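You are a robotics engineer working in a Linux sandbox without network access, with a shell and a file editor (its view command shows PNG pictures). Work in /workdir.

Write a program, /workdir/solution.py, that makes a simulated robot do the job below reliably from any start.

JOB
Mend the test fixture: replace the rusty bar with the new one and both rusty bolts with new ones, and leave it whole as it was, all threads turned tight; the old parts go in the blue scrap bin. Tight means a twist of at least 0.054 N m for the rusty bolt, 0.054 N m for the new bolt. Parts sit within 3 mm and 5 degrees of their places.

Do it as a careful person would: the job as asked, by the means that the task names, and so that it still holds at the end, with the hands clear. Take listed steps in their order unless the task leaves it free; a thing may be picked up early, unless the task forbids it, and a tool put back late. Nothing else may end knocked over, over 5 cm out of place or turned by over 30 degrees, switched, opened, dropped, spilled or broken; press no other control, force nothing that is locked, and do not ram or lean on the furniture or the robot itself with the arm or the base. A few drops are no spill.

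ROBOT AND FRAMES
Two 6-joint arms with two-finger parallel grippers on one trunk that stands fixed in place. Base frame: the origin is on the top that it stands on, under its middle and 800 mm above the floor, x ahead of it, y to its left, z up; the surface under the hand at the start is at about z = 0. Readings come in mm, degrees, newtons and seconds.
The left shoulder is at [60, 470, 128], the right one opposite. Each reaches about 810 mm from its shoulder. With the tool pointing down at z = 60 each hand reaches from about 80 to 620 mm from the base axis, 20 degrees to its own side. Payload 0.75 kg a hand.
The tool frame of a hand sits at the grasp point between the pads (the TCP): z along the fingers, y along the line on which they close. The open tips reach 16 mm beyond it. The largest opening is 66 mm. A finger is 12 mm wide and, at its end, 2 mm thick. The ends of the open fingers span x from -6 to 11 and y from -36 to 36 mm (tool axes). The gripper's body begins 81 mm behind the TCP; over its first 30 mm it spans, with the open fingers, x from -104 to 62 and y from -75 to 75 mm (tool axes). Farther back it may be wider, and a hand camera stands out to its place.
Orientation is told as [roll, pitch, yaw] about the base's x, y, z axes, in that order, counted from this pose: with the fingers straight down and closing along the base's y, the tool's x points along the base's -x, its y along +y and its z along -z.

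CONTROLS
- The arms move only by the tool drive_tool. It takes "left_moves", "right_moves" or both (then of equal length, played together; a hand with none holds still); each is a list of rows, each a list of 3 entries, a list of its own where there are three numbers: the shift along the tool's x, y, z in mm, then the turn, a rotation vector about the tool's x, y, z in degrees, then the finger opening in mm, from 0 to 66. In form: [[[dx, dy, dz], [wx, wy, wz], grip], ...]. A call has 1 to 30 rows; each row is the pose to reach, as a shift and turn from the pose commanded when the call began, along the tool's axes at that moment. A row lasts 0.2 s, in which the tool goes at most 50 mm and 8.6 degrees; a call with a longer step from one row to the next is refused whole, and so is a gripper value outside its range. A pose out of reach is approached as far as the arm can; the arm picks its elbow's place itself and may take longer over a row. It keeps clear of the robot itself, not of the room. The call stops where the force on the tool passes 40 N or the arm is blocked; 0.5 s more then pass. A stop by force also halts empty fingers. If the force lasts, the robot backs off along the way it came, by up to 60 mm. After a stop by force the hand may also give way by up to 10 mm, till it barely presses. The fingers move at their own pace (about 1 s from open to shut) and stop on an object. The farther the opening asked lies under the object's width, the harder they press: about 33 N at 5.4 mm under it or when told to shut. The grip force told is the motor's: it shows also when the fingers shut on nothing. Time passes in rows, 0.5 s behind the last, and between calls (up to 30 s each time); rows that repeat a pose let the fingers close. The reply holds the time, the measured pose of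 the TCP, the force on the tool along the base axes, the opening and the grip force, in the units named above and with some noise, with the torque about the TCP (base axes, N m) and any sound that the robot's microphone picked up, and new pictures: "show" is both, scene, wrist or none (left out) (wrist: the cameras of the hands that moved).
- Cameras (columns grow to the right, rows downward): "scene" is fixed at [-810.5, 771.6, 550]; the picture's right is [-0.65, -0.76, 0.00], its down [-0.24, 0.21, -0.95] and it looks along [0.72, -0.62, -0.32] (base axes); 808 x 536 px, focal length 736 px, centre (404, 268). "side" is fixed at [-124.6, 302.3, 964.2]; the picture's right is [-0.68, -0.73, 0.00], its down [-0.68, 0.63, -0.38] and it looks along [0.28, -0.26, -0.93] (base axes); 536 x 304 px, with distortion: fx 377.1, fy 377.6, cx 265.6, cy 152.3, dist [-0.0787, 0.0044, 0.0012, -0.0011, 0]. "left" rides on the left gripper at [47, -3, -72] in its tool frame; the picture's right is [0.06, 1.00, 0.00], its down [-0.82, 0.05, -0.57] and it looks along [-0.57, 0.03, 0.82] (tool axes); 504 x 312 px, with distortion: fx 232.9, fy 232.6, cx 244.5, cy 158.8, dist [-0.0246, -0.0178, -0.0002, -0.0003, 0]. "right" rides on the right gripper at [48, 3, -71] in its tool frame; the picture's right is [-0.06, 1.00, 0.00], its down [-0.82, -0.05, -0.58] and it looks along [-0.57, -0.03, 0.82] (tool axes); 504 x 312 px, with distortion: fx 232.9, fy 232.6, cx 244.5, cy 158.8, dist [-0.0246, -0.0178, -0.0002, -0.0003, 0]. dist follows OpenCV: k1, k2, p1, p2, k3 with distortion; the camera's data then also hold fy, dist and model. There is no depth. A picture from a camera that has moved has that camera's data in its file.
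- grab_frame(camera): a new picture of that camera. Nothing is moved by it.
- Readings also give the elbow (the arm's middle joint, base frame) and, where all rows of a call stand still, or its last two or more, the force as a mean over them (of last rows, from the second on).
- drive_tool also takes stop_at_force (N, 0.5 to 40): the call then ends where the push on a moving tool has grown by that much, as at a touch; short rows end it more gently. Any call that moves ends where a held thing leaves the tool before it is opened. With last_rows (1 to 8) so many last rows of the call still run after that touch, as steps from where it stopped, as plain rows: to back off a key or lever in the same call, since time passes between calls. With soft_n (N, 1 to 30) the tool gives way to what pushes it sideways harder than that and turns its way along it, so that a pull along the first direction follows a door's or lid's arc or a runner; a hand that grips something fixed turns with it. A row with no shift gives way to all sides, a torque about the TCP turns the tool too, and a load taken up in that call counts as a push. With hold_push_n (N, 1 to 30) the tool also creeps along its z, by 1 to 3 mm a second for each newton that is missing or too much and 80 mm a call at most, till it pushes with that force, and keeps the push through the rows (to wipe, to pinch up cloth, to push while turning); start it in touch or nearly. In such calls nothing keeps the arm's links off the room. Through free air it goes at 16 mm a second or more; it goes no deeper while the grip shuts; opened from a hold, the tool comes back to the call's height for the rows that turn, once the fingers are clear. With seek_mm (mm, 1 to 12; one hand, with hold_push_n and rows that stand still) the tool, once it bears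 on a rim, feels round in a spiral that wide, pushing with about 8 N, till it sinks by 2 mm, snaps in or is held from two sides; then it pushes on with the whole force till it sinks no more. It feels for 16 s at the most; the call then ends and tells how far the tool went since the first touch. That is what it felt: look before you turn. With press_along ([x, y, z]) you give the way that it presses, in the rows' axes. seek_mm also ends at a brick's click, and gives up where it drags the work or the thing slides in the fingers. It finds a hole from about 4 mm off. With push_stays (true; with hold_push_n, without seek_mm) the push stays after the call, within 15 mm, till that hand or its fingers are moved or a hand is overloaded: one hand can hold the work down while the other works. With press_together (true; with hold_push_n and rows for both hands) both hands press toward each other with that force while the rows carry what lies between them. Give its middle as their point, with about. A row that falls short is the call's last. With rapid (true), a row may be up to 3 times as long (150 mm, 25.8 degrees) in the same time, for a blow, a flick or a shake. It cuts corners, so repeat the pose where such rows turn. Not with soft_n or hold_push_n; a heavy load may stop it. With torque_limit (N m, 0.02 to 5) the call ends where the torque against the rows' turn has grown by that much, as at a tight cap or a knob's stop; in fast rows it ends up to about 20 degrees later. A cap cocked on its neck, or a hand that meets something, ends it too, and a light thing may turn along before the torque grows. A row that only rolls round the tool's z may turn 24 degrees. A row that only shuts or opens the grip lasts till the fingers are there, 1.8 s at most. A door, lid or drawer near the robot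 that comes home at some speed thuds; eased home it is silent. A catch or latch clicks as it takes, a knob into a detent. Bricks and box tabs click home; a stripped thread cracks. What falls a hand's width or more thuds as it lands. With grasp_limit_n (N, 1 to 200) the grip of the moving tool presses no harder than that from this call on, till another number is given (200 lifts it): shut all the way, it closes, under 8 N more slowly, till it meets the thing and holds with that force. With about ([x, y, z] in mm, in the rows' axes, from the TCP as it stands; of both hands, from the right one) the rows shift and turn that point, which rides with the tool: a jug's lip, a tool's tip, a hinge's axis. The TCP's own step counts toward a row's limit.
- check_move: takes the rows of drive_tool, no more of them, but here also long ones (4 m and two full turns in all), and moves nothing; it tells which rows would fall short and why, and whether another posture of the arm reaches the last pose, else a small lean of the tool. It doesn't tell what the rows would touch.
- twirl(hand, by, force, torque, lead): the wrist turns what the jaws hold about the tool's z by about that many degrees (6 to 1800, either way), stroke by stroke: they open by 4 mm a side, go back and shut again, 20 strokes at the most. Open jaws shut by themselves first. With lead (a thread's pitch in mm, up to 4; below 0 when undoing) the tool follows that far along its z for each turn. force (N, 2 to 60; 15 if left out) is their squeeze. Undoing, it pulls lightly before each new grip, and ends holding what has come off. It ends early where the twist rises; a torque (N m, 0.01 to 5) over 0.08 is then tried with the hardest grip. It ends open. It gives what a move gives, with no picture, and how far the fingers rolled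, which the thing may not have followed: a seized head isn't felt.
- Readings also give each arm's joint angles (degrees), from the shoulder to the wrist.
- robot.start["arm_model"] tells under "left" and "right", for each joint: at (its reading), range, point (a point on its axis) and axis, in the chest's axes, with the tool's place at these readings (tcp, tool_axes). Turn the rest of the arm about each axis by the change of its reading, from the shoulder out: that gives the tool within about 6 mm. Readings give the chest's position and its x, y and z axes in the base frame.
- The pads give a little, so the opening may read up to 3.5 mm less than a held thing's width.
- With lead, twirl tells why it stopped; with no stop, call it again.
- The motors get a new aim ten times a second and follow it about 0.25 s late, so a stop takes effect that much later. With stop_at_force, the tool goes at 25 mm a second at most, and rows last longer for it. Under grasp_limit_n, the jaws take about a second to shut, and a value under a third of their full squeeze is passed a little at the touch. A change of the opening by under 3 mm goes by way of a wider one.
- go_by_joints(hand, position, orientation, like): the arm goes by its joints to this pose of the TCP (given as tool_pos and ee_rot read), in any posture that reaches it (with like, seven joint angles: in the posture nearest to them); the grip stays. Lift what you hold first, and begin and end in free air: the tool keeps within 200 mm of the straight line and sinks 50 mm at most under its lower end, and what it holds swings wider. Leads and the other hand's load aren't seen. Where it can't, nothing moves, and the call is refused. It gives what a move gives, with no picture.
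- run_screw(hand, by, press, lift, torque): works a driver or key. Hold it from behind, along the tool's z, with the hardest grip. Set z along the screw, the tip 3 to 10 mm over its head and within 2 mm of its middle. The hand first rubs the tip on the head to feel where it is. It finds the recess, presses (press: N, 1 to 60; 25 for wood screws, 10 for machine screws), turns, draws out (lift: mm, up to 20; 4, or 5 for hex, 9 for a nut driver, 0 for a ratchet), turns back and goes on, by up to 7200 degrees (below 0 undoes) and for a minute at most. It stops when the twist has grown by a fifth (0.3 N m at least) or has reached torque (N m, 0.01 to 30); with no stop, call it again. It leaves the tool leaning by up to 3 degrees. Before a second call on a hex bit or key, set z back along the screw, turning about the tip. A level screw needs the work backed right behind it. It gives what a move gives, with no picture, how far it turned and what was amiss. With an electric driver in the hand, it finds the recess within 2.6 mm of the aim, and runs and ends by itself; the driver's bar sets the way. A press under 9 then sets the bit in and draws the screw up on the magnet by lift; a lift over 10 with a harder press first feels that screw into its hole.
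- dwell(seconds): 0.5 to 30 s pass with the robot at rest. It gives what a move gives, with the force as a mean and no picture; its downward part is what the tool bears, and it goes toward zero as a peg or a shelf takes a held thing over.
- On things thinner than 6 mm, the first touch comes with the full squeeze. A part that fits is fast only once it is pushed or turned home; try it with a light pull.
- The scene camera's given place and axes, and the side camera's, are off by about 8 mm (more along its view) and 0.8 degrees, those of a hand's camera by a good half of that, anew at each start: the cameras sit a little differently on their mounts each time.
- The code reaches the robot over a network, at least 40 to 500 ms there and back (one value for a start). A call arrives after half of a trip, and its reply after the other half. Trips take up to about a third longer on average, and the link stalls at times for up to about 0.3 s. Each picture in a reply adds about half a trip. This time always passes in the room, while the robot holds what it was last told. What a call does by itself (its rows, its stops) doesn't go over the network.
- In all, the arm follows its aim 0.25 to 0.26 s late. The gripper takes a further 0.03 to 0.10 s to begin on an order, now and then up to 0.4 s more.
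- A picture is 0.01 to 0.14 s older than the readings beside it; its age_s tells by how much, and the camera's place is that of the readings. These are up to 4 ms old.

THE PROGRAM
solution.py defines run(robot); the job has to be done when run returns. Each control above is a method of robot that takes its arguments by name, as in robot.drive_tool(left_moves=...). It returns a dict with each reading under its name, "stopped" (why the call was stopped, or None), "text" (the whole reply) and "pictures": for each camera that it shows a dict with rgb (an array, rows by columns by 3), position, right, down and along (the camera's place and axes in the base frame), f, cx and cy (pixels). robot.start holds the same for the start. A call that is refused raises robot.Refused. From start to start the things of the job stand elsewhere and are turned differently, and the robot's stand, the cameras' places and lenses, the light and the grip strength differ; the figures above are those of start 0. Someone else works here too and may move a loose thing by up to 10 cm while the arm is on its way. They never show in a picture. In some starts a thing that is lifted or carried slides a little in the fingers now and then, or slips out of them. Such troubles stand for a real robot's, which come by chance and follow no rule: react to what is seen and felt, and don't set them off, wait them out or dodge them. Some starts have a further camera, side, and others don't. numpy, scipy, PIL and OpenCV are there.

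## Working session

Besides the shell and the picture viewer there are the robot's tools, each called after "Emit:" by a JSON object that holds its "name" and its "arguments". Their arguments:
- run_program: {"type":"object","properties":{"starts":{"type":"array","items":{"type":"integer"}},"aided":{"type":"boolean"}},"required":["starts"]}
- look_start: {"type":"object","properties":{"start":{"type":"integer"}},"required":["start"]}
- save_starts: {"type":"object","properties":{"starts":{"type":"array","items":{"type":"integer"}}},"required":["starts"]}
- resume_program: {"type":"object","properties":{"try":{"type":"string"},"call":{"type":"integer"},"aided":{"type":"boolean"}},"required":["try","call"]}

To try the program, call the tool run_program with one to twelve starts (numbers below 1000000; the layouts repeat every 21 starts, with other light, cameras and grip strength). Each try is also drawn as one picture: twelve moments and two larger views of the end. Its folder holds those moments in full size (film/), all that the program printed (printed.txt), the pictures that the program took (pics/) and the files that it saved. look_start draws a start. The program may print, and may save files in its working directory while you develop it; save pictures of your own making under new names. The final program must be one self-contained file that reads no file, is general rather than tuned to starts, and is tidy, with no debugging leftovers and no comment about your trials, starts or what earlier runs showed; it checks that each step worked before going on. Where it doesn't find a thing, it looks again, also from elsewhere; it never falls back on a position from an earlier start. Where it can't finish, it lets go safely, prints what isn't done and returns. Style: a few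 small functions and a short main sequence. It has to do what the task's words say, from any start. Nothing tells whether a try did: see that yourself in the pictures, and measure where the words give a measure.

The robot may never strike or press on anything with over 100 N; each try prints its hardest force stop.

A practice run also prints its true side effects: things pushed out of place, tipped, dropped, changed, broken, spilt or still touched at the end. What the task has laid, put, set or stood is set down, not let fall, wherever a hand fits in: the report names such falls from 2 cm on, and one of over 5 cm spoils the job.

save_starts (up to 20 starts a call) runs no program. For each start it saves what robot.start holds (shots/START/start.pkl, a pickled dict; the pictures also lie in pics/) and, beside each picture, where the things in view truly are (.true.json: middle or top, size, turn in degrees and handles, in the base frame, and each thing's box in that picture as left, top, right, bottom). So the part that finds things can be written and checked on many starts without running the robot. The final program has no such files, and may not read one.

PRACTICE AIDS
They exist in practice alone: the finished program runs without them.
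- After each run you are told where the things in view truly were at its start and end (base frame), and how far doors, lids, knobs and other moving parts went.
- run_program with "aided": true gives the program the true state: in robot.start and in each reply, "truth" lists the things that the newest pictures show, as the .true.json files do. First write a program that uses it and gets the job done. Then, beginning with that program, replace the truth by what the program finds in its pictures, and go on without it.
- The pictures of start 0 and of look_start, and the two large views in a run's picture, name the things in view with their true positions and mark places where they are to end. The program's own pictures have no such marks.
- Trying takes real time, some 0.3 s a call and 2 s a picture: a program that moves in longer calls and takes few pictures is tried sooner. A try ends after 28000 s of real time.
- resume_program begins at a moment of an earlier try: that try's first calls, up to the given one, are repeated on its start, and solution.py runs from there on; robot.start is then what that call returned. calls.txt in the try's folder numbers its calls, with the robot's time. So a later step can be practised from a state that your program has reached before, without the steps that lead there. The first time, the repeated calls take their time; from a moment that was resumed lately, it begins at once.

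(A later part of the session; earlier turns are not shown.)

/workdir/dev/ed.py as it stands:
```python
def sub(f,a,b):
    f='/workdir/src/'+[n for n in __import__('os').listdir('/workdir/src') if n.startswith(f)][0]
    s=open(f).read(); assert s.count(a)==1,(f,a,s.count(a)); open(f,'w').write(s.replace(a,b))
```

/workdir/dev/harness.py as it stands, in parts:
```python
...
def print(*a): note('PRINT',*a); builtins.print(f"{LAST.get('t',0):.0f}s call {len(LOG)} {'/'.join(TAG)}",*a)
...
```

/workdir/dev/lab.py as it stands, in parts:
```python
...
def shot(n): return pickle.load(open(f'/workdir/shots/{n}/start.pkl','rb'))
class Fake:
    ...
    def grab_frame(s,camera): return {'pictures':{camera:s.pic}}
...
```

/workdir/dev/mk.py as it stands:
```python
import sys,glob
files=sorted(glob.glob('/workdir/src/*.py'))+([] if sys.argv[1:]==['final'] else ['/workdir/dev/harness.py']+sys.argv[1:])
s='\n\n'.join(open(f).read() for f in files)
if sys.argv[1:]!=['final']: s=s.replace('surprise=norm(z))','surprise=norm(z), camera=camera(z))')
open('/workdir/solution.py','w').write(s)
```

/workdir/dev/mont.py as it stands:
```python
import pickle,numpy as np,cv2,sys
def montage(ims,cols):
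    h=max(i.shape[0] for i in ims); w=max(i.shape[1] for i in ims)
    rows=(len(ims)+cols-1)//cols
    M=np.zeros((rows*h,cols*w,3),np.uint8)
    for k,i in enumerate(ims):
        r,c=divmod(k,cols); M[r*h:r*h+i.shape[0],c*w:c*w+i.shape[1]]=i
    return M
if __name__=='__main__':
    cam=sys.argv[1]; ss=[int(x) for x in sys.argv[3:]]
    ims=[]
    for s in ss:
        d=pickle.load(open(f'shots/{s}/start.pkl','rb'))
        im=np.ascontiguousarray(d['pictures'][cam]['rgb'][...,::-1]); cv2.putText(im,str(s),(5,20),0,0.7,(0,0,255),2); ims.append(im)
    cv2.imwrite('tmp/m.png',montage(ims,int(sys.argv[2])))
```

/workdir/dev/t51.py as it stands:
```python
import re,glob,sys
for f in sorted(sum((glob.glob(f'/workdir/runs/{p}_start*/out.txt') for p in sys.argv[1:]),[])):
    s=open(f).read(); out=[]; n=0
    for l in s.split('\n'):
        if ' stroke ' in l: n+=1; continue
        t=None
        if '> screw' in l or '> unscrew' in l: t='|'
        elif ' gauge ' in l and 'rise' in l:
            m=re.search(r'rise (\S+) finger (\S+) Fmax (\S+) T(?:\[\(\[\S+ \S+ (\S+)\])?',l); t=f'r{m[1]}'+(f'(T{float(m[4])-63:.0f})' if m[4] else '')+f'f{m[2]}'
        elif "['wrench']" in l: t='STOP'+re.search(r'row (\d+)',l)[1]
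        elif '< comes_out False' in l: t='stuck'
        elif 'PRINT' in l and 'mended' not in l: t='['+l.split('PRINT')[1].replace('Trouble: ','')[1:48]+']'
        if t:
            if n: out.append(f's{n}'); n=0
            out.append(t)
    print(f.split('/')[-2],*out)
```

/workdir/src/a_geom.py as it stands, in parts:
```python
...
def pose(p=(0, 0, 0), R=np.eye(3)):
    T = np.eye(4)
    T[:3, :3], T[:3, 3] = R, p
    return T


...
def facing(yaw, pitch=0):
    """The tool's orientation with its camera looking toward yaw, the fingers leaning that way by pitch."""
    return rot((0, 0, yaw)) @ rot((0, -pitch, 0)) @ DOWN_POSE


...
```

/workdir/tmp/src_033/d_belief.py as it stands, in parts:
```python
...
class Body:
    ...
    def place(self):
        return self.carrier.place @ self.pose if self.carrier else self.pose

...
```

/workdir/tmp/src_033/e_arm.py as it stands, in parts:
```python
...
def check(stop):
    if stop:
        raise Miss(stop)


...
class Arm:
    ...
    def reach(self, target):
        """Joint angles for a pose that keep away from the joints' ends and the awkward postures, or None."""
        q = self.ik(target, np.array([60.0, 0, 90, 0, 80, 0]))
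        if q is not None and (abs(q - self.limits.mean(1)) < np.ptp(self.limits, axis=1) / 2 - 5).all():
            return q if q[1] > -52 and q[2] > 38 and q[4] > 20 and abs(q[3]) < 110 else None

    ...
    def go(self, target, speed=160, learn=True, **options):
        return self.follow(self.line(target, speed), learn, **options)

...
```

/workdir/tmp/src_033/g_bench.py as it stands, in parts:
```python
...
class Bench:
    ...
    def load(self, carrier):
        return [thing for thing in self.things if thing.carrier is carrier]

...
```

View /workdir/tmp/m.png

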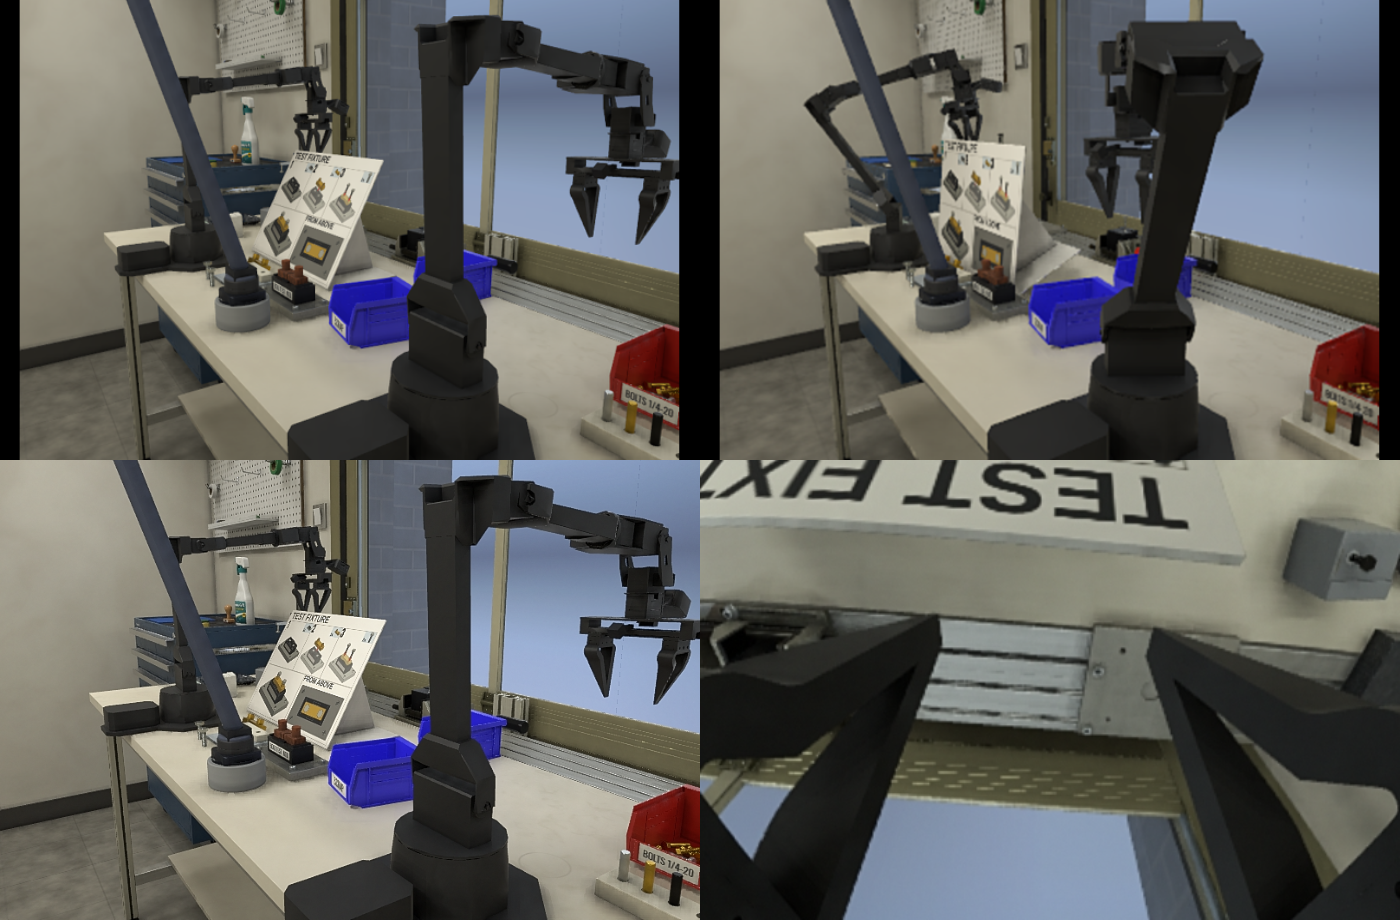

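```bash
cd /workdir/dev; cat > t83.py <<'E'
from lab import *
b=Bench(Fake(shot(7)))
P={}
for f in glob.glob('/workdir/runs/0*_start*/pics/000_*t.json'):
    n=int(f.split('start')[1].split('/')[0]); side=f.split('_')[-1][:-5]
    if int(f.split('/')[3][:3]) in (19,20,21,26,32): continue
    P[n,side]=np.array(json.load(open(f))['position'])+(47,0,-72)
for side in('left','right'):
    X=np.array([p for (n,s),p in P.items() if s==side]); print(side,len(X),X.min(0),X.max(0))
print([(n%21,*p.round().astype(int).tolist()) for (n,s),p in sorted(P.items()) if s=='left' and p[0]>352])
print([(n%21,*p.round().astype(int).tolist()) for (n,s),p in sorted(P.items()) if s=='right' and p[0]>352 and p[1]>-400])
A=b.left
for x in (260,330,360,390,420):
    print(x,[max([z for z in range(150,400,10) if A.reach(pose((x,y,z),facing(0))) is not None],default=0) for y in range(0,560,50)])
print(A.limits)
E
python t83.py
```

```text
left 86 [249.3   3.5 224.1] [403.7 482.5 357.1]
right 86 [ 256.9 -468.2  202.1] [403.3   4.6 321.7]
[(1, 377, 393, 284), (12, 398, 467, 282), (12, 397, 467, 268), (13, 378, 425, 280), (18, 366, 420, 270), (1, 361, 374, 278), (5, 365, 199, 226), (18, 353, 446, 277), (0, 360, 285, 270), (9, 355, 344, 285), (12, 398, 466, 297), (7, 404, 432, 266), (12, 396, 466, 269)]
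[(16, 353, -219, 226), (17, 364, -201, 225), (3, 364, -283, 254), (3, 403, -336, 251), (15, 356, -213, 225), (17, 399, -265, 225), (3, 389, -348, 276), (8, 359, -209, 225), (15, 364, -201, 226), (3, 402, -371, 275), (8, 358, -211, 225)]
260 [220, 290, 340, 360, 370, 380, 380, 380, 380, 380, 380, 380]
330 [150, 240, 290, 340, 360, 370, 380, 380, 380, 380, 380, 380]
360 [0, 210, 270, 320, 350, 360, 370, 380, 380, 380, 380, 380]
390 [0, 170, 240, 290, 330, 350, 360, 370, 370, 370, 370, 370]
420 [0, 0, 210, 260, 300, 330, 350, 360, 360, 370, 370, 360]
[[-175.  175.]
 [-104.   70.]
 [   2.  178.]
 [-175.  175.]
 [-105.  126.]
 [-175.  175.]]
```

```bash
cd /workdir/dev; python - <<'E'
from ed import sub
sub('g_bench','''class Bench:
''','''def draw_in(arm):
    """Draws a hand that is far out back toward the trunk, high enough to pass over the leaflet's stand."""
    x, y, _ = arm.place[:3, 3]
    for z in (320, 305, 290):
        above, inside = (pose((reach, y, z), arm.place[:3, :3]) for reach in (x, 270))
        if x > 340 and arm.reach(above) is not None:
            return check(arm.go(above, speed=80) or arm.go(inside))


class Bench:
''')
sub('g_find','''    bench.views = []
    for arm in bench.arms:
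''','''    bench.views = []
    for arm in bench.arms:
        draw_in(arm)
    for arm in bench.arms:
''')
E
grep -n "> fit_bar" -A32 ../runs/033_start112/out.txt | cut -c1-170; grep -n "> pick new bolt" -A3 ../runs/033_start112/out.txt | cut -c1-170; cd ..; python dev/mk.py
```

```text
109: 454.5  217 > fit_bar new bar
110- 454.5  217 > pick new bar
111- 454.5  217     plan left 78 32 
112- 466.6  222     fit36 new bar 0.80/127/1.5 d [ 1.7 -3.5  2.5] at [169.6 304.7  16.2] -2 20.4
113- 466.6  222     plan left -92 20 
114- 479.6  227     fit37 new bar 0.86/127/0.5 d [-0.6 -0.6 -0.6] at [169.4 305.2  16.5] -2 20.5
115- 483.3  229     settle 1 [ 0.1 -0.1  0.8  0.1 -0.1 -0.2]
116- 483.3  229 > take left new bar 35
117- 486.7  231     go [-0.   1.5 -1.5  0.2  0.   0.2] F [ 0.4  0.7 -3.6] Tz 0.03 op 25.6
118- 486.7  231 > lay_bar new bar
119- 493.9  235     fit38 new bar 0.67/106/1.1 d [-0.3  0.5 -0.2] at [161.4  50.4  95. ] 0 8.8 rel [ 3.7 -0.3 11.9] 0.2
120- 493.9  235     poor39 test fixture 0.49/62/5.3
121- 493.9  235     fit40 test fixture 0.91/63/1.1 d [-0.8  1.4 -0.9] at [117.3  31.2   0. ] -0 0.0
122- 500.6  238     settle 2 [ 0.2  0.2 -0.4  0.1  0.1  0.2]
123- 502.5  239     go [ 0.5 -1.2  5.7 -0.5 -0.1  0.3] F [ 0.5 -3.9  6.4] Tz 0.03 op 25.6
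124- 504.0  240     go [ 0.3 -0.2 -0.2  0.1  0.   0.2] F [-0.9  3.4 -3.9] Tz 0.06 op 25.6
125- 506.5  241     go [-8.  -3.6 -0.4 -0.1  0.2 -0.5] F [ 0.1 -8.1 -1.6] Tz -0.02 op 25.6
126- 509.8  242     go [-2.9 -2.2  1.8 -0.4  0.4 -0.2] F [ 0.1 -2.6 -0.6] Tz -0.02 op 25.6
127- 512.6  244     go [ 1.  -1.3  1.5 -0.3 -0.2 -0.1] F [-0.5  0.4 -1.5] Tz 0.01 op 39.4
128- 512.6  244 > inspect left
129- 516.1  247     fit41 test fixture 0.93/159/0.4 d [ 1.3 -0.2 -0.2] at [117.5  31.3   0. ] -0 0.0
130- 516.1  247     fit42 new bar 0.74/133/1.6 d [ 0.6 -0.1 -2.6] at [117.9  32.9  65.1] -1 0.8 rel [ 0.4  1.6 65.1] [ 0.4 -0.6 -0.1]
131- 516.1  247 > inspect right
132- 525.1  250     fit43 test fixture 0.78/139/0.8 d [-2.1 -1.2 -1.2] at [118.8  30.9   0. ] 0 0.0
133- 525.1  250     fit44 new bar 0.84/133/4.0 d [-0.  -2.4  1.2] at [119.2  31.1  62.7] -0 0.6 rel [ 0.4  0.2 62.7] [-0.4 -0.4 -0.1]
134- 525.1  250     foot [ 0.5  0.1 -0.3] [-0.1 -0.7  0.1 -0.5] [] []
135- 525.1  250 > insert new bolt -28
136- 525.1  250 > pick new bolt
137- 525.1  250     plan left -105 25 
138- 536.9  254     fit45 new bolt 0.94/38/2.8 d [-1.7 -0.9  3.4] at [ 22.9 237.8  36.2] 41 0.1
139- 536.9  254     plan left -79 25 
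140- 540.2  256     fit46 new bolt 0.86/45/0.9 d [0.  1.  0.8] at [ 23.4 236.7  36.5] 42 0.0
141- 545.4  259     settle 2 [ 0.1 -0.5 -0.3 -0.2  0.   0.4]
136: 525.1  250 > pick new bolt
137- 525.1  250     plan left -105 25 
138- 536.9  254     fit45 new bolt 0.94/38/2.8 d [-1.7 -0.9  3.4] at [ 22.9 237.8  36.2] 41 0.1
139- 536.9  254     plan left -79 25 
--
158: 573.5  277 > pick new bolt
159- 573.5  277     plan left -15 25 
160- 582.8  281     fit54 new bolt 0.50/47/0.8 d [-1.7 -0.1 -1.1] at [ 35.3 294.4  37.7] 40 0.1
161- 582.8  281     plan left -20 25 
```

Emit:
{"name": "run_program", "arguments": {"starts": [133,136,132]}}

```text
start 133: the program ran to its end; ended at 962 s after 517 calls; force stops 0; side effects: none; picture: runs/035_start133/film.png
truly, at the start (base frame, mm): new bar middle [168.0, 305.0, 17.0], turned 89.0 degrees; new bolt middle [22.0, 237.0, 20.0], turned -108.0 degrees; new bolt middle [32.0, 294.0, 20.0], turned 10.0 degrees; rusty bar middle [120.0, 30.0, 63.0], turned -90.0 degrees; rusty bolt middle [120.0, 58.0, 63.0], turned -90.0 degrees; rusty bolt middle [120.0, 2.0, 63.0], turned -90.0 degrees; blue scrap bin top [177.0, -176.0, 3.0], turned -102.0 degrees; parts bin middle [365.0, -590.0, 38.0], turned -90.0 degrees; medium bolt middle [383.0, -558.0, 7.0], turned -112.0 degrees; short bolt middle [371.0, -580.0, 14.0], turned -139.0 degrees; short bolt middle [375.0, -578.0, 8.0], turned -123.0 degrees; medium bolt middle [383.0, -584.0, 7.0], turned -124.0 degrees; medium bolt middle [352.0, -576.0, 8.0], turned -8.0 degrees; fixture leaflet middle [315.0, 269.0, 133.0], turned -90.0 degrees; pin rack middle [222.0, -635.0, 11.0], turned -90.0 degrees; short bolt middle [390.0, 692.0, 70.0], turned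 -82.0 degrees
truly, at the end (base frame, mm): new bar middle [120.0, 30.0, 63.0], turned 90.0 degrees; new bolt middle [120.0, 2.0, 63.0], turned -137.0 degrees; new bolt middle [119.0, 58.0, 63.0], turned -155.0 degrees; rusty bar middle [186.0, -179.0, 16.0], turned 169.0 degrees; rusty bolt middle [135.0, -196.0, 23.0], turned 168.0 degrees; rusty bolt middle [147.0, -144.0, 23.0], turned 168.0 degrees; blue scrap bin top [177.0, -176.0, 3.0], turned -102.0 degrees; fixture leaflet middle [329.0, 268.0, 133.0], turned -91.0 degrees; spares board middle [100.0, 230.0, 12.0], turned -90.0 degrees; blue scrap bin middle [176.0, -176.0, 38.0], turned -102.0 degrees; test fixture middle [119.0, 30.0, 27.0], turned -90.0 degrees; pin rack middle [222.0, -635.0, 11.0], turned -90.0 degrees; medium bolt middle [383.0, -558.0, 7.0], turned -112.0 degrees; medium bolt middle [352.0, -576.0, 8.0], turned -8.0 degrees; parts bin middle [365.0, -590.0, 38.0], turned -90.0 degrees; short bolt middle [371.0, -580.0, 14.0], turned -139.0 degrees
truly, parts that move: sash bolt slides from 0 (shut) to 22 (open) mm: -0 at the start, -0 to -0 on the way, -0 at the end; vise release button slides from 0 (shut) to 6 (open) mm: -0 at the start, -0 to -0 on the way, -0 at the end; vise handle turns from 0 (shut) to 360 (open) degrees: 0 at the start, 0 to 0 on the way, 0 at the end; vise jaw slides from 0 (shut) to 97 (open) mm: 61.6 at the start, 61.6 to 61.6 on the way, 61.6 at the end
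962s call 517  The fixture is mended.

start 136: the program ran to its end; ended at 921 s after 486 calls; force stops 0; side effects: none; picture: runs/035_start136/film.png
truly, at the start (base frame, mm): new bar middle [77.0, 182.0, 21.0], turned -124.0 degrees; new bolt middle [124.0, 257.0, 20.0], turned -83.0 degrees; new bolt middle [203.0, 5.0, 20.0], turned -165.0 degrees; rusty bar middle [120.0, -70.0, 63.0], turned -90.0 degrees; rusty bolt middle [120.0, -42.0, 63.0], turned -90.0 degrees; rusty bolt middle [120.0, -98.0, 63.0], turned -90.0 degrees; blue scrap bin top [180.0, -286.0, 3.0], turned -66.0 degrees; fixture leaflet middle [340.0, 108.0, 133.0], turned -91.0 degrees; parts bin middle [432.0, -211.0, 38.0], turned -92.0 degrees; test block middle [563.0, 41.0, 43.0], turned -90.0 degrees; vise release button middle [515.0, -73.0, 48.0], slid to -0.0 (shut 0.0, open 6.0); spares board middle [116.0, 121.0, 12.0], turned -101.0 degrees; vise jaw middle [564.0, -4.0, 33.0], slid to 61.6 (shut 0.0, open 97.0); blue scrap bin middle [180.0, -286.0, 38.0], turned -66.0 degrees; vise handle middle [564.0, -186.0, 47.0], turned to 0.0 degrees (shut 0.0, open 360.0); test fixture middle [120.0, -70.0, 27.0], turned -90.0 degrees
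truly, at the end (base frame, mm): new bar middle [120.0, -69.0, 63.0], turned -90.0 degrees; new bolt middle [120.0, -98.0, 63.0], turned -143.0 degrees; new bolt middle [120.0, -42.0, 63.0], turned 148.0 degrees; rusty bar middle [187.0, -279.0, 16.0], turned -156.0 degrees; rusty bolt middle [154.0, -321.0, 23.0], turned -155.0 degrees; rusty bolt middle [135.0, -274.0, 23.0], turned -156.0 degrees; blue scrap bin top [180.0, -286.0, 3.0], turned -66.0 degrees; blue scrap bin middle [180.0, -286.0, 38.0], turned -66.0 degrees; spares board middle [116.0, 121.0, 12.0], turned -101.0 degrees; fixture leaflet middle [340.0, 108.0, 133.0], turned -91.0 degrees; test fixture middle [120.0, -70.0, 27.0], turned -90.0 degrees; parts bin middle [432.0, -211.0, 38.0], turned -92.0 degrees; test block middle [395.0, 610.0, 34.0], turned -82.0 degrees
truly, parts that move: vise release button slides from 0 (shut) to 6 (open) mm: -0 at the start, -0 to -0 on the way, -0 at the end; vise jaw slides from 0 (shut) to 97 (open) mm: 61.6 at the start, 61.6 to 61.6 on the way, 61.6 at the end; vise handle turns from 0 (shut) to 360 (open) degrees: 0 at the start, 0 to 0 on the way, 0 at the end
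921s call 486  The fixture is mended.

start 132: the program ran to its end; ended at 1190 s after 536 calls; force stops 0; side effects: none; picture: runs/035_start132/film.png
truly, at the start (base frame, mm): new bar middle [-6.0, 274.0, 18.0], turned -27.0 degrees; new bolt middle [180.0, 226.0, 20.0], turned 170.0 degrees; new bolt middle [202.0, 326.0, 20.0], turned 34.0 degrees; rusty bar middle [120.0, 30.0, 63.0], turned -90.0 degrees; rusty bolt middle [120.0, 58.0, 63.0], turned -90.0 degrees; rusty bolt middle [120.0, 2.0, 63.0], turned -90.0 degrees; blue scrap bin top [146.0, -138.0, 3.0], turned -100.0 degrees; parts bin middle [365.0, -590.0, 38.0], turned -90.0 degrees; medium bolt middle [383.0, -558.0, 7.0], turned -112.0 degrees; short bolt middle [371.0, -580.0, 14.0], turned -139.0 degrees; short bolt middle [375.0, -578.0, 8.0], turned -123.0 degrees; medium bolt middle [383.0, -584.0, 7.0], turned -124.0 degrees; medium bolt middle [352.0, -576.0, 8.0], turned -8.0 degrees; fixture leaflet middle [331.0, 280.0, 133.0], turned -90.0 degrees; pin rack middle [222.0, -635.0, 11.0], turned -90.0 degrees; spares board middle [72.0, 233.0, 12.0], turned -102.0 degrees
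truly, at the end (base frame, mm): new bar middle [120.0, 31.0, 63.0], turned -90.0 degrees; new bolt middle [120.0, 2.0, 63.0], turned 98.0 degrees; new bolt middle [120.0, 58.0, 63.0], turned -18.0 degrees; rusty bar middle [154.0, -142.0, 16.0], turned 170.0 degrees; rusty bolt middle [105.0, -156.0, 23.0], turned 171.0 degrees; rusty bolt middle [112.0, -108.0, 23.0], turned 170.0 degrees; blue scrap bin top [146.0, -138.0, 3.0], turned -100.0 degrees; fixture leaflet middle [331.0, 280.0, 133.0], turned -90.0 degrees; spares board middle [72.0, 233.0, 12.0], turned -102.0 degrees; blue scrap bin middle [145.0, -138.0, 38.0], turned -100.0 degrees; test fixture middle [120.0, 30.0, 27.0], turned -90.0 degrees; pin rack middle [222.0, -635.0, 11.0], turned -90.0 degrees; medium bolt middle [383.0, -558.0, 7.0], turned -112.0 degrees; parts bin middle [365.0, -590.0, 38.0], turned -90.0 degrees; short bolt middle [371.0, -580.0, 14.0], turned -139.0 degrees; parts bin middle [432.0, -111.0, 38.0], turned -92.0 degrees
truly, parts that move: vise release button slides from 0 (shut) to 6 (open) mm: -0 at the start, -0 to -0 on the way, -0 at the end; vise handle turns from 0 (shut) to 360 (open) degrees: 0 at the start, 0 to 0 on the way, 0 at the end; vise jaw slides from 0 (shut) to 97 (open) mm: 61.6 at the start, 61.6 to 61.6 on the way, 61.6 at the end
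533s call 227  Trouble: stopped in row 7 (left hand): the held thing left the tool; the commanded pose is now the measured one.
1189s call 536  The fixture is mended.
```

```bash
cd /workdir/dev; cat > t84.py <<'E'
import cv2,glob,sys,os,numpy as np
from mont import montage
run,a,b,cols,w=sys.argv[1],*map(int,sys.argv[2:6])
T={int(l.split()[0]):l.split()[1] for l in open(f'/workdir/runs/{run}/calls.txt') if l[0].isdigit()}
ims=[]
for f in sorted(glob.glob(f'/workdir/runs/{run}/pics/*t.png')):
    n=int(os.path.basename(f)[:3])
    if a<=n<=b:
        im=cv2.resize(cv2.imread(f),(w,w*312//504),interpolation=cv2.INTER_AREA); cv2.putText(im,f'{n} {f.split("_")[-1][0]} {T.get(n,"")}',(3,14),0,.5,(0,255,255),1); ims.append(im)
print(len(ims)); cv2.imwrite('/workdir/tmp/m.png',montage(ims,cols))
E
python t84.py 034_start136 28 600 6 240
```

```text
34
```

View /workdir/tmp/m.png

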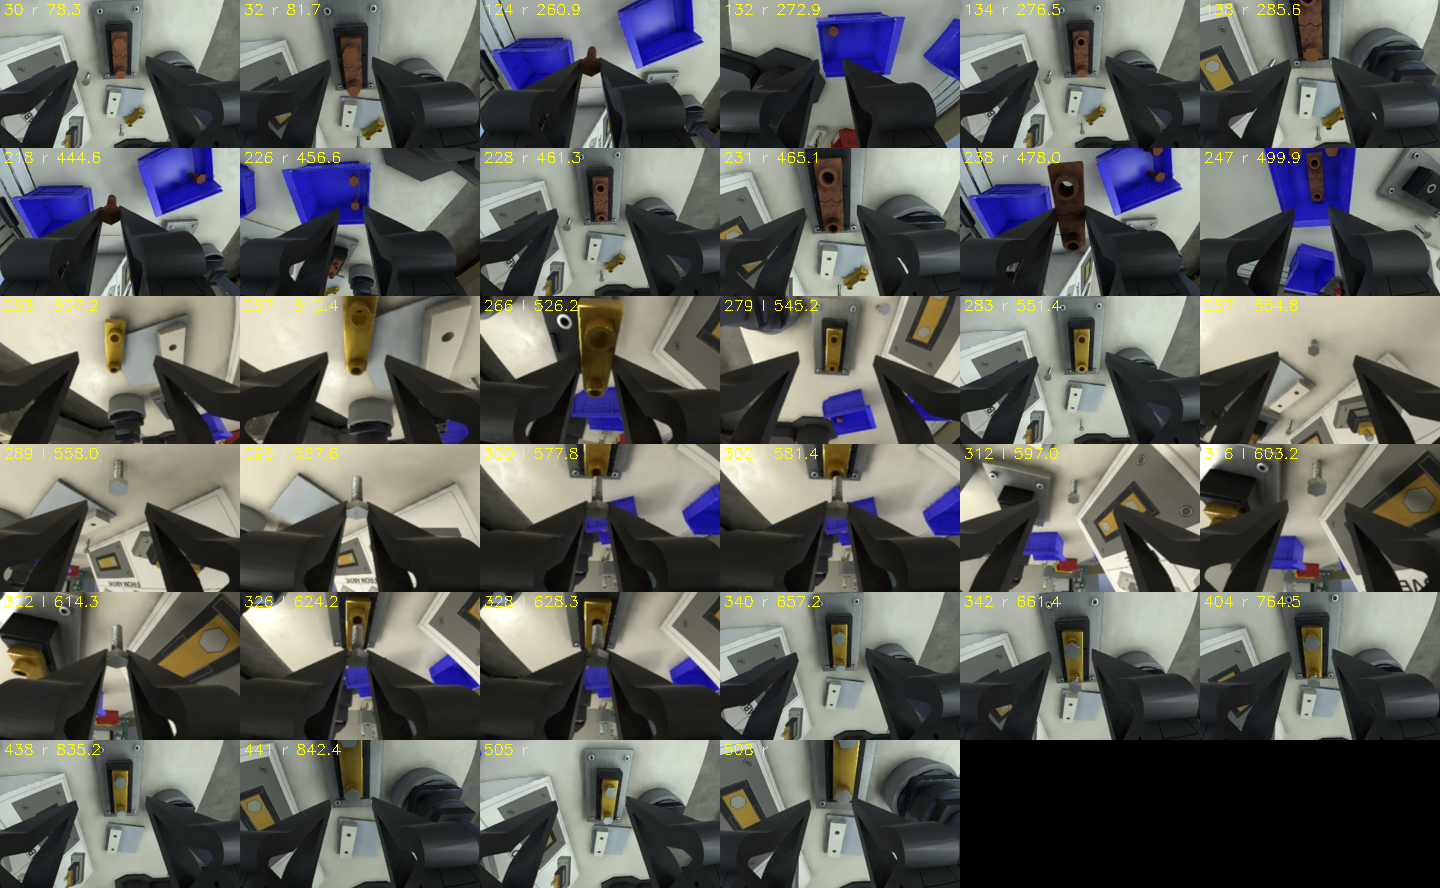

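```bash
cd /workdir; awk '$1>=404 {printf "%s:%.1f%s ", $1, $2-p, ($4=="drive_tool"?"":"G")} {p=$2}' runs/034_start136/calls.txt; echo; tail -n 3 runs/034_start136/calls.txt; ls runs/034_start136/film; cd dev; python t51.py 035 | cut -c1-400; grep -n "> screw" -A36 ../runs/035_start136/out.txt | tail -n 37 | cut -c1-170
```

```text
404:1.4 405:1.5 406:1.6 407:1.6 408:1.8 409:1.4 410:1.1 411:2.0 412:1.3 413:1.2 414:4.4 415:1.0 416:1.7 417:1.4 418:1.6 419:2.4 420:2.7 421:1.6 422:3.7 423:2.8 424:1.8 425:2.3 426:2.6 427:1.8 428:2.8 429:2.6 430:1.5 431:2.4 432:2.8 433:1.6 434:2.4 435:2.6 436:1.6 437:2.4 438:2.7 439:1.6 440:2.8 441:2.8 442:1.7 443:2.8 444:2.8 445:1.5 446:3.5 447:2.8 448:1.5 449:1.4 450:1.4 451:1.4 452:1.5 453:1.0 454:2.2 455:2.2 456:0.1G 457:3.0 458:1.6 459:0.1G 460:1.6 461:1.8 462:1.4 463:1.3 464:1.4 465:2.0 466:1.8 467:2.0 468:1.6 469:1.3 470:1.4 471:1.5 472:1.4 473:1.4 474:1.6 475:1.6 476:1.6 477:1.5 478:1.8 479:1.4 480:1.2 481:2.5 482:1.4 483:1.4 484:1.3 485:1.4 486:1.1 487:1.0 488:1.3 489:1.4 490:1.4 491:1.4 492:1.4 493:1.0 494:1.0 495:1.0 496:1.0 497:2.2 498:5.1 499:1.3 
497 930.7 s drive_tool
498 935.8 s drive_tool
499 937.1 s drive_tool
00_0s.png
01_69s.png
02_94s.png
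03_135s.png
04_171s.png
05_242s.png
06_301s.png
07_417s.png
08_516s.png
09_713s.png
10_835s.png
11_937s.png
035_start132 | r-0.4f16.3 s11 | r0.0f16.0 s11 [stopped in row 7 (left hand): the held thing le] | r7.1f16.7 s10 r-0.2f16.8 STOP3 STOP3 | r7.6f16.2 s10 r-0.2f16.9 STOP3 STOP3
035_start133 | r-0.3f16.8 s11 | r0.1f16.9 s11 | r7.4f17.3 s10 r-0.3f17.2 STOP3 STOP3 | r7.5f16.7 s11 r1.0f16.4 STOP3 STOP3
035_start136 | r-0.4f16.5 s12 | r-0.2f17.0 s11 | r7.2f17.0 s10 r-0.2f17.0 STOP3 STOP4 | r7.4f16.5 s10 r-0.1f16.1 STOP3 STOP3
234: 743.7  389 > screw new bolt 28
235- 743.7  389 > insert new bolt 28
236- 743.7  389 > inspect right
237- 746.1  391     fit70 test fixture 0.79/222/0.4 d [-0.   0.2  0.5] at [115.9 -67.7  -0. ] -1 0.0
238- 749.8  394     fit71 test fixture 0.83/122/1.5 d [ 0.2 -1.  -1.8] at [116.2 -68.   -0. ] -1 0.0
239- 754.7  397     settle 2 [ 0.2 -0.2  0.8  0.   0.  -0.1]
240- 767.2  405     settle 1 [ 0.4  0.2  1.4  0.1 -0.1  0.1]
241- 776.4  411     gauge 20 rise 7.4 finger 16.5 Fmax 7.0 T[]
242- 776.4  411     poor72 new bolt 0.43/22/1.2
243- 776.4  411 > wrench right new bolt 105 -80 0.13
244- 779.0  412     settle 1 [ 0.6  0.1  0.7  0.1 -0.1 -0.1]
245- 780.4  413     feel [0.7 0.6] 18.1
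246- 784.2  414     go [-1.6 -0.4  0.5 -0.1  0.2  0.2] F [-0.8 -3.7 -0.8] Tz 0.04 op 18.0
247- 784.2  414     feel [-0.9  0.6] 18.0
248- 785.2  415 < wrench False
249- 789.3  418     settle 2 [ 1.1  1.  -0.1  0.2 -0.   0. ]
250- 793.3  420     stroke 5 [ 0.2 -0.2 -0.4] [16.1, 16.4] [0. 2. 0.] 0.02
251- 800.6  423     stroke 3 [ 0.1  0.3 -0.4] [16.5, 16.0] [ 1.  2. -0.] 0.0
252- 807.9  426     stroke 3 [ 0.   0.1 -0.5] [16.4, 16.5] [-0.  2. -0.] 0.01
253- 815.6  429     stroke 3 [-0.1  0.3 -0.6] [16.4, 16.4] [1. 4. 0.] 0.01
254- 823.3  432     stroke 3 [-0.1  0.3 -0.6] [16.1, 16.5] [ 0.  4. -0.] 0.01
255- 830.8  435     stroke 3 [ 0.   0.3 -0.5] [16.5, 16.5] [ 1.  3. -1.] 0.06
256- 838.1  438     stroke 3 [-0.3  0.5 -0.5] [16.4, 16.4] [-0.  4.  0.] 0.02
257- 844.7  441     stroke 3 [ 0.1  0.3 -0.4] [16.4, 16.4] [ 0.  2. -0.] 0.02
258- 851.6  444     stroke 3 [-0.1  0.4 -0.7] [16.3, 16.3] [1. 5. 1.] 0.01
259- 858.5  447   ! ['stroke'] ['stopped in row 8 (right hand): the torque grew by the amount asked; the commanded pose is now the measured one']
260- 858.5  447     stroke 3 [-1.1  0.2  0. ] [16.5, 16.6] [-0. -2. -0.] 0.09
261- 860.9  449     go [ 1.7 -0.   5.1  0.8 -0.2 -0.2] F [-0.6  3.5  0.7] Tz -0.03 op 30.5
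262- 868.6  453     fit73 test fixture 0.84/124/1.0 d [-0.2 -0.9 -0.9] at [116.2 -67.3  -0. ] -1 0.0
263- 873.4  456     settle 2 [ 0.4 -0.2 -0.6 -0.2  0.  -0.1]
264- 887.2  465     settle 3 [ 0.   0.6  0.2  0.2 -0.  -0.1]
265- 898.1  472     gauge 23 rise -0.1 finger 16.1 Fmax 11.6 T[]
266- 898.1  472 > wrench right new bolt 105 -80 0.13
267- 902.0  474     settle 2 [ 0.2  0.6  0.4  0.  -0.1  0.2]
268- 903.4  475     feel [0.4 0.2] 16.2
269- 904.4  476   ! ['wrench'] ['stopped in row 3 (right hand): the torque grew by the amount asked; the commanded pose is now the measured one']
270- 904.4  476     go [-5.3  1.8  0.3  0.  -0.2 77.7] F [-0.8 -1.7 -0.2] Tz 0.08 op 16.3
```

```bash
cd /workdir; cat > solution.py <<'E'
def run(robot):
    s=robot.start
    print({k:s[k] for k in ('t','stopped','right_tool_pos','right_ee_rot','right_opening','right_grasp_force','right_contact_force','right_torque') if k in s})
    o=robot.grab_frame(camera='right')
    print([(t['name'],t['centre'],t['yaw']) for t in o['truth'] if t['name'] in ('test fixture','new bolt') and 'centre' in t])
E
```

```text
(no output)
```

Emit:
{"name": "resume_program", "arguments": {"try": "034_start136", "call": 446, "aided": true}}

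```text
start 136: the program ran to its end; ended at 855 s after 1 calls; force stops 0; side effects: none; picture: runs/036_start136/film.png
truly, at the start (base frame, mm): new bar middle [77.0, 182.0, 21.0], turned -124.0 degrees; new bolt middle [124.0, 257.0, 20.0], turned -83.0 degrees; new bolt middle [203.0, 5.0, 20.0], turned -165.0 degrees; rusty bar middle [120.0, -70.0, 63.0], turned -90.0 degrees; rusty bolt middle [120.0, -42.0, 63.0], turned -90.0 degrees; rusty bolt middle [120.0, -98.0, 63.0], turned -90.0 degrees; blue scrap bin top [180.0, -286.0, 3.0], turned -66.0 degrees; fixture leaflet middle [340.0, 108.0, 133.0], turned -91.0 degrees; parts bin middle [432.0, -211.0, 38.0], turned -92.0 degrees; test block middle [563.0, 41.0, 43.0], turned -90.0 degrees; vise release button middle [515.0, -73.0, 48.0], slid to -0.0 (shut 0.0, open 6.0); spares board middle [116.0, 121.0, 12.0], turned -101.0 degrees; vise jaw middle [564.0, -4.0, 33.0], slid to 61.6 (shut 0.0, open 97.0); blue scrap bin middle [180.0, -286.0, 38.0], turned -66.0 degrees; vise handle middle [564.0, -186.0, 47.0], turned to 0.0 degrees (shut 0.0, open 360.0); test fixture middle [120.0, -70.0, 27.0], turned -90.0 degrees
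truly, at the end (base frame, mm): new bar middle [120.0, -71.0, 63.0], turned -90.0 degrees; new bolt middle [120.0, -99.0, 63.0], turned 148.0 degrees; new bolt middle [120.0, -43.0, 63.0], turned 163.0 degrees; rusty bar middle [185.0, -278.0, 16.0], turned -155.0 degrees; rusty bolt middle [154.0, -321.0, 23.0], turned -154.0 degrees; rusty bolt middle [133.0, -274.0, 23.0], turned -155.0 degrees; blue scrap bin top [180.0, -284.0, 3.0], turned -66.0 degrees; test fixture middle [120.0, -71.0, 27.0], turned -90.0 degrees; spares board middle [116.0, 121.0, 12.0], turned -101.0 degrees; fixture leaflet middle [340.0, 108.0, 133.0], turned -91.0 degrees; blue scrap bin middle [179.0, -284.0, 38.0], turned -66.0 degrees; test block middle [245.0, 590.0, 34.0], turned -102.0 degrees; parts bin middle [432.0, -211.0, 38.0], turned -92.0 degrees; short bolt middle [390.0, 592.0, 70.0], turned -82.0 degrees; test block middle [395.0, 610.0, 34.0], turned -82.0 degrees
truly, parts that move: vise release button slides from 0 (shut) to 6 (open) mm: -0 at the start, -0 to -0 on the way, -0 at the end; vise jaw slides from 0 (shut) to 97 (open) mm: 61.6 at the start, 61.6 to 61.6 on the way, 61.6 at the end; vise handle turns from 0 (shut) to 360 (open) degrees: 0 at the start, 0 to 0 on the way, 0 at the end
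{'t': 854.7, 'stopped': 'stopped in row 9 (right hand): the held thing left the tool; the commanded pose is now the measured one', 'right_tool_pos': [104.1, -23.9, 92.3], 'right_ee_rot': [3.9, 0.8, -56.1], 'right_opening': 0.1, 'right_grasp_force': 25.9, 'right_contact_force': [0.3, 1.9, 0.0], 'right_torque': [-0.23, 0.05, 0.0]}
[('new bolt', [120.0, -99.0, 63.0], 148.0), ('new bolt', [120.0, -43.0, 63.0], 163.0), ('test fixture', [120.0, -71.0, 27.0], -90.0)]
```

```bash
cd /workdir; grep -h " stroke [0-9]" runs/0{24,25,27,28,29,30,31,33,35}*/out.txt | python -c "
import sys,re,numpy as np
o=[float(re.search(r'\] \[\S+, (\S+)\]',l)[1]) for l in sys.stdin]
print(len(o),np.sort(o)[:8],np.sort(o)[-5:])"; grep "\['stroke'\].*held" runs/0{24,25,27,28,29,30,31,33,35}*/out.txt -A1 | cut -c1-150; cd dev; python t84.py 034_start132 150 420 7 205
```

```text
2296 [ 0.   0.1  8.8  9.8 10.5 12.8 12.8 12.9] [18.8 18.8 18.9 18.9 18.9]
runs/031_start104/out.txt: 137.9   61   ! ['stroke'] ['stopped in row 8 (right hand): the held thing left the tool; the commanded pose is now the meas
runs/031_start104/out.txt- 137.9   61     stroke 7 [-11.  -2.  -0.] [17.3, 0.1] [-1.  2. -0.] 0.01
64
```

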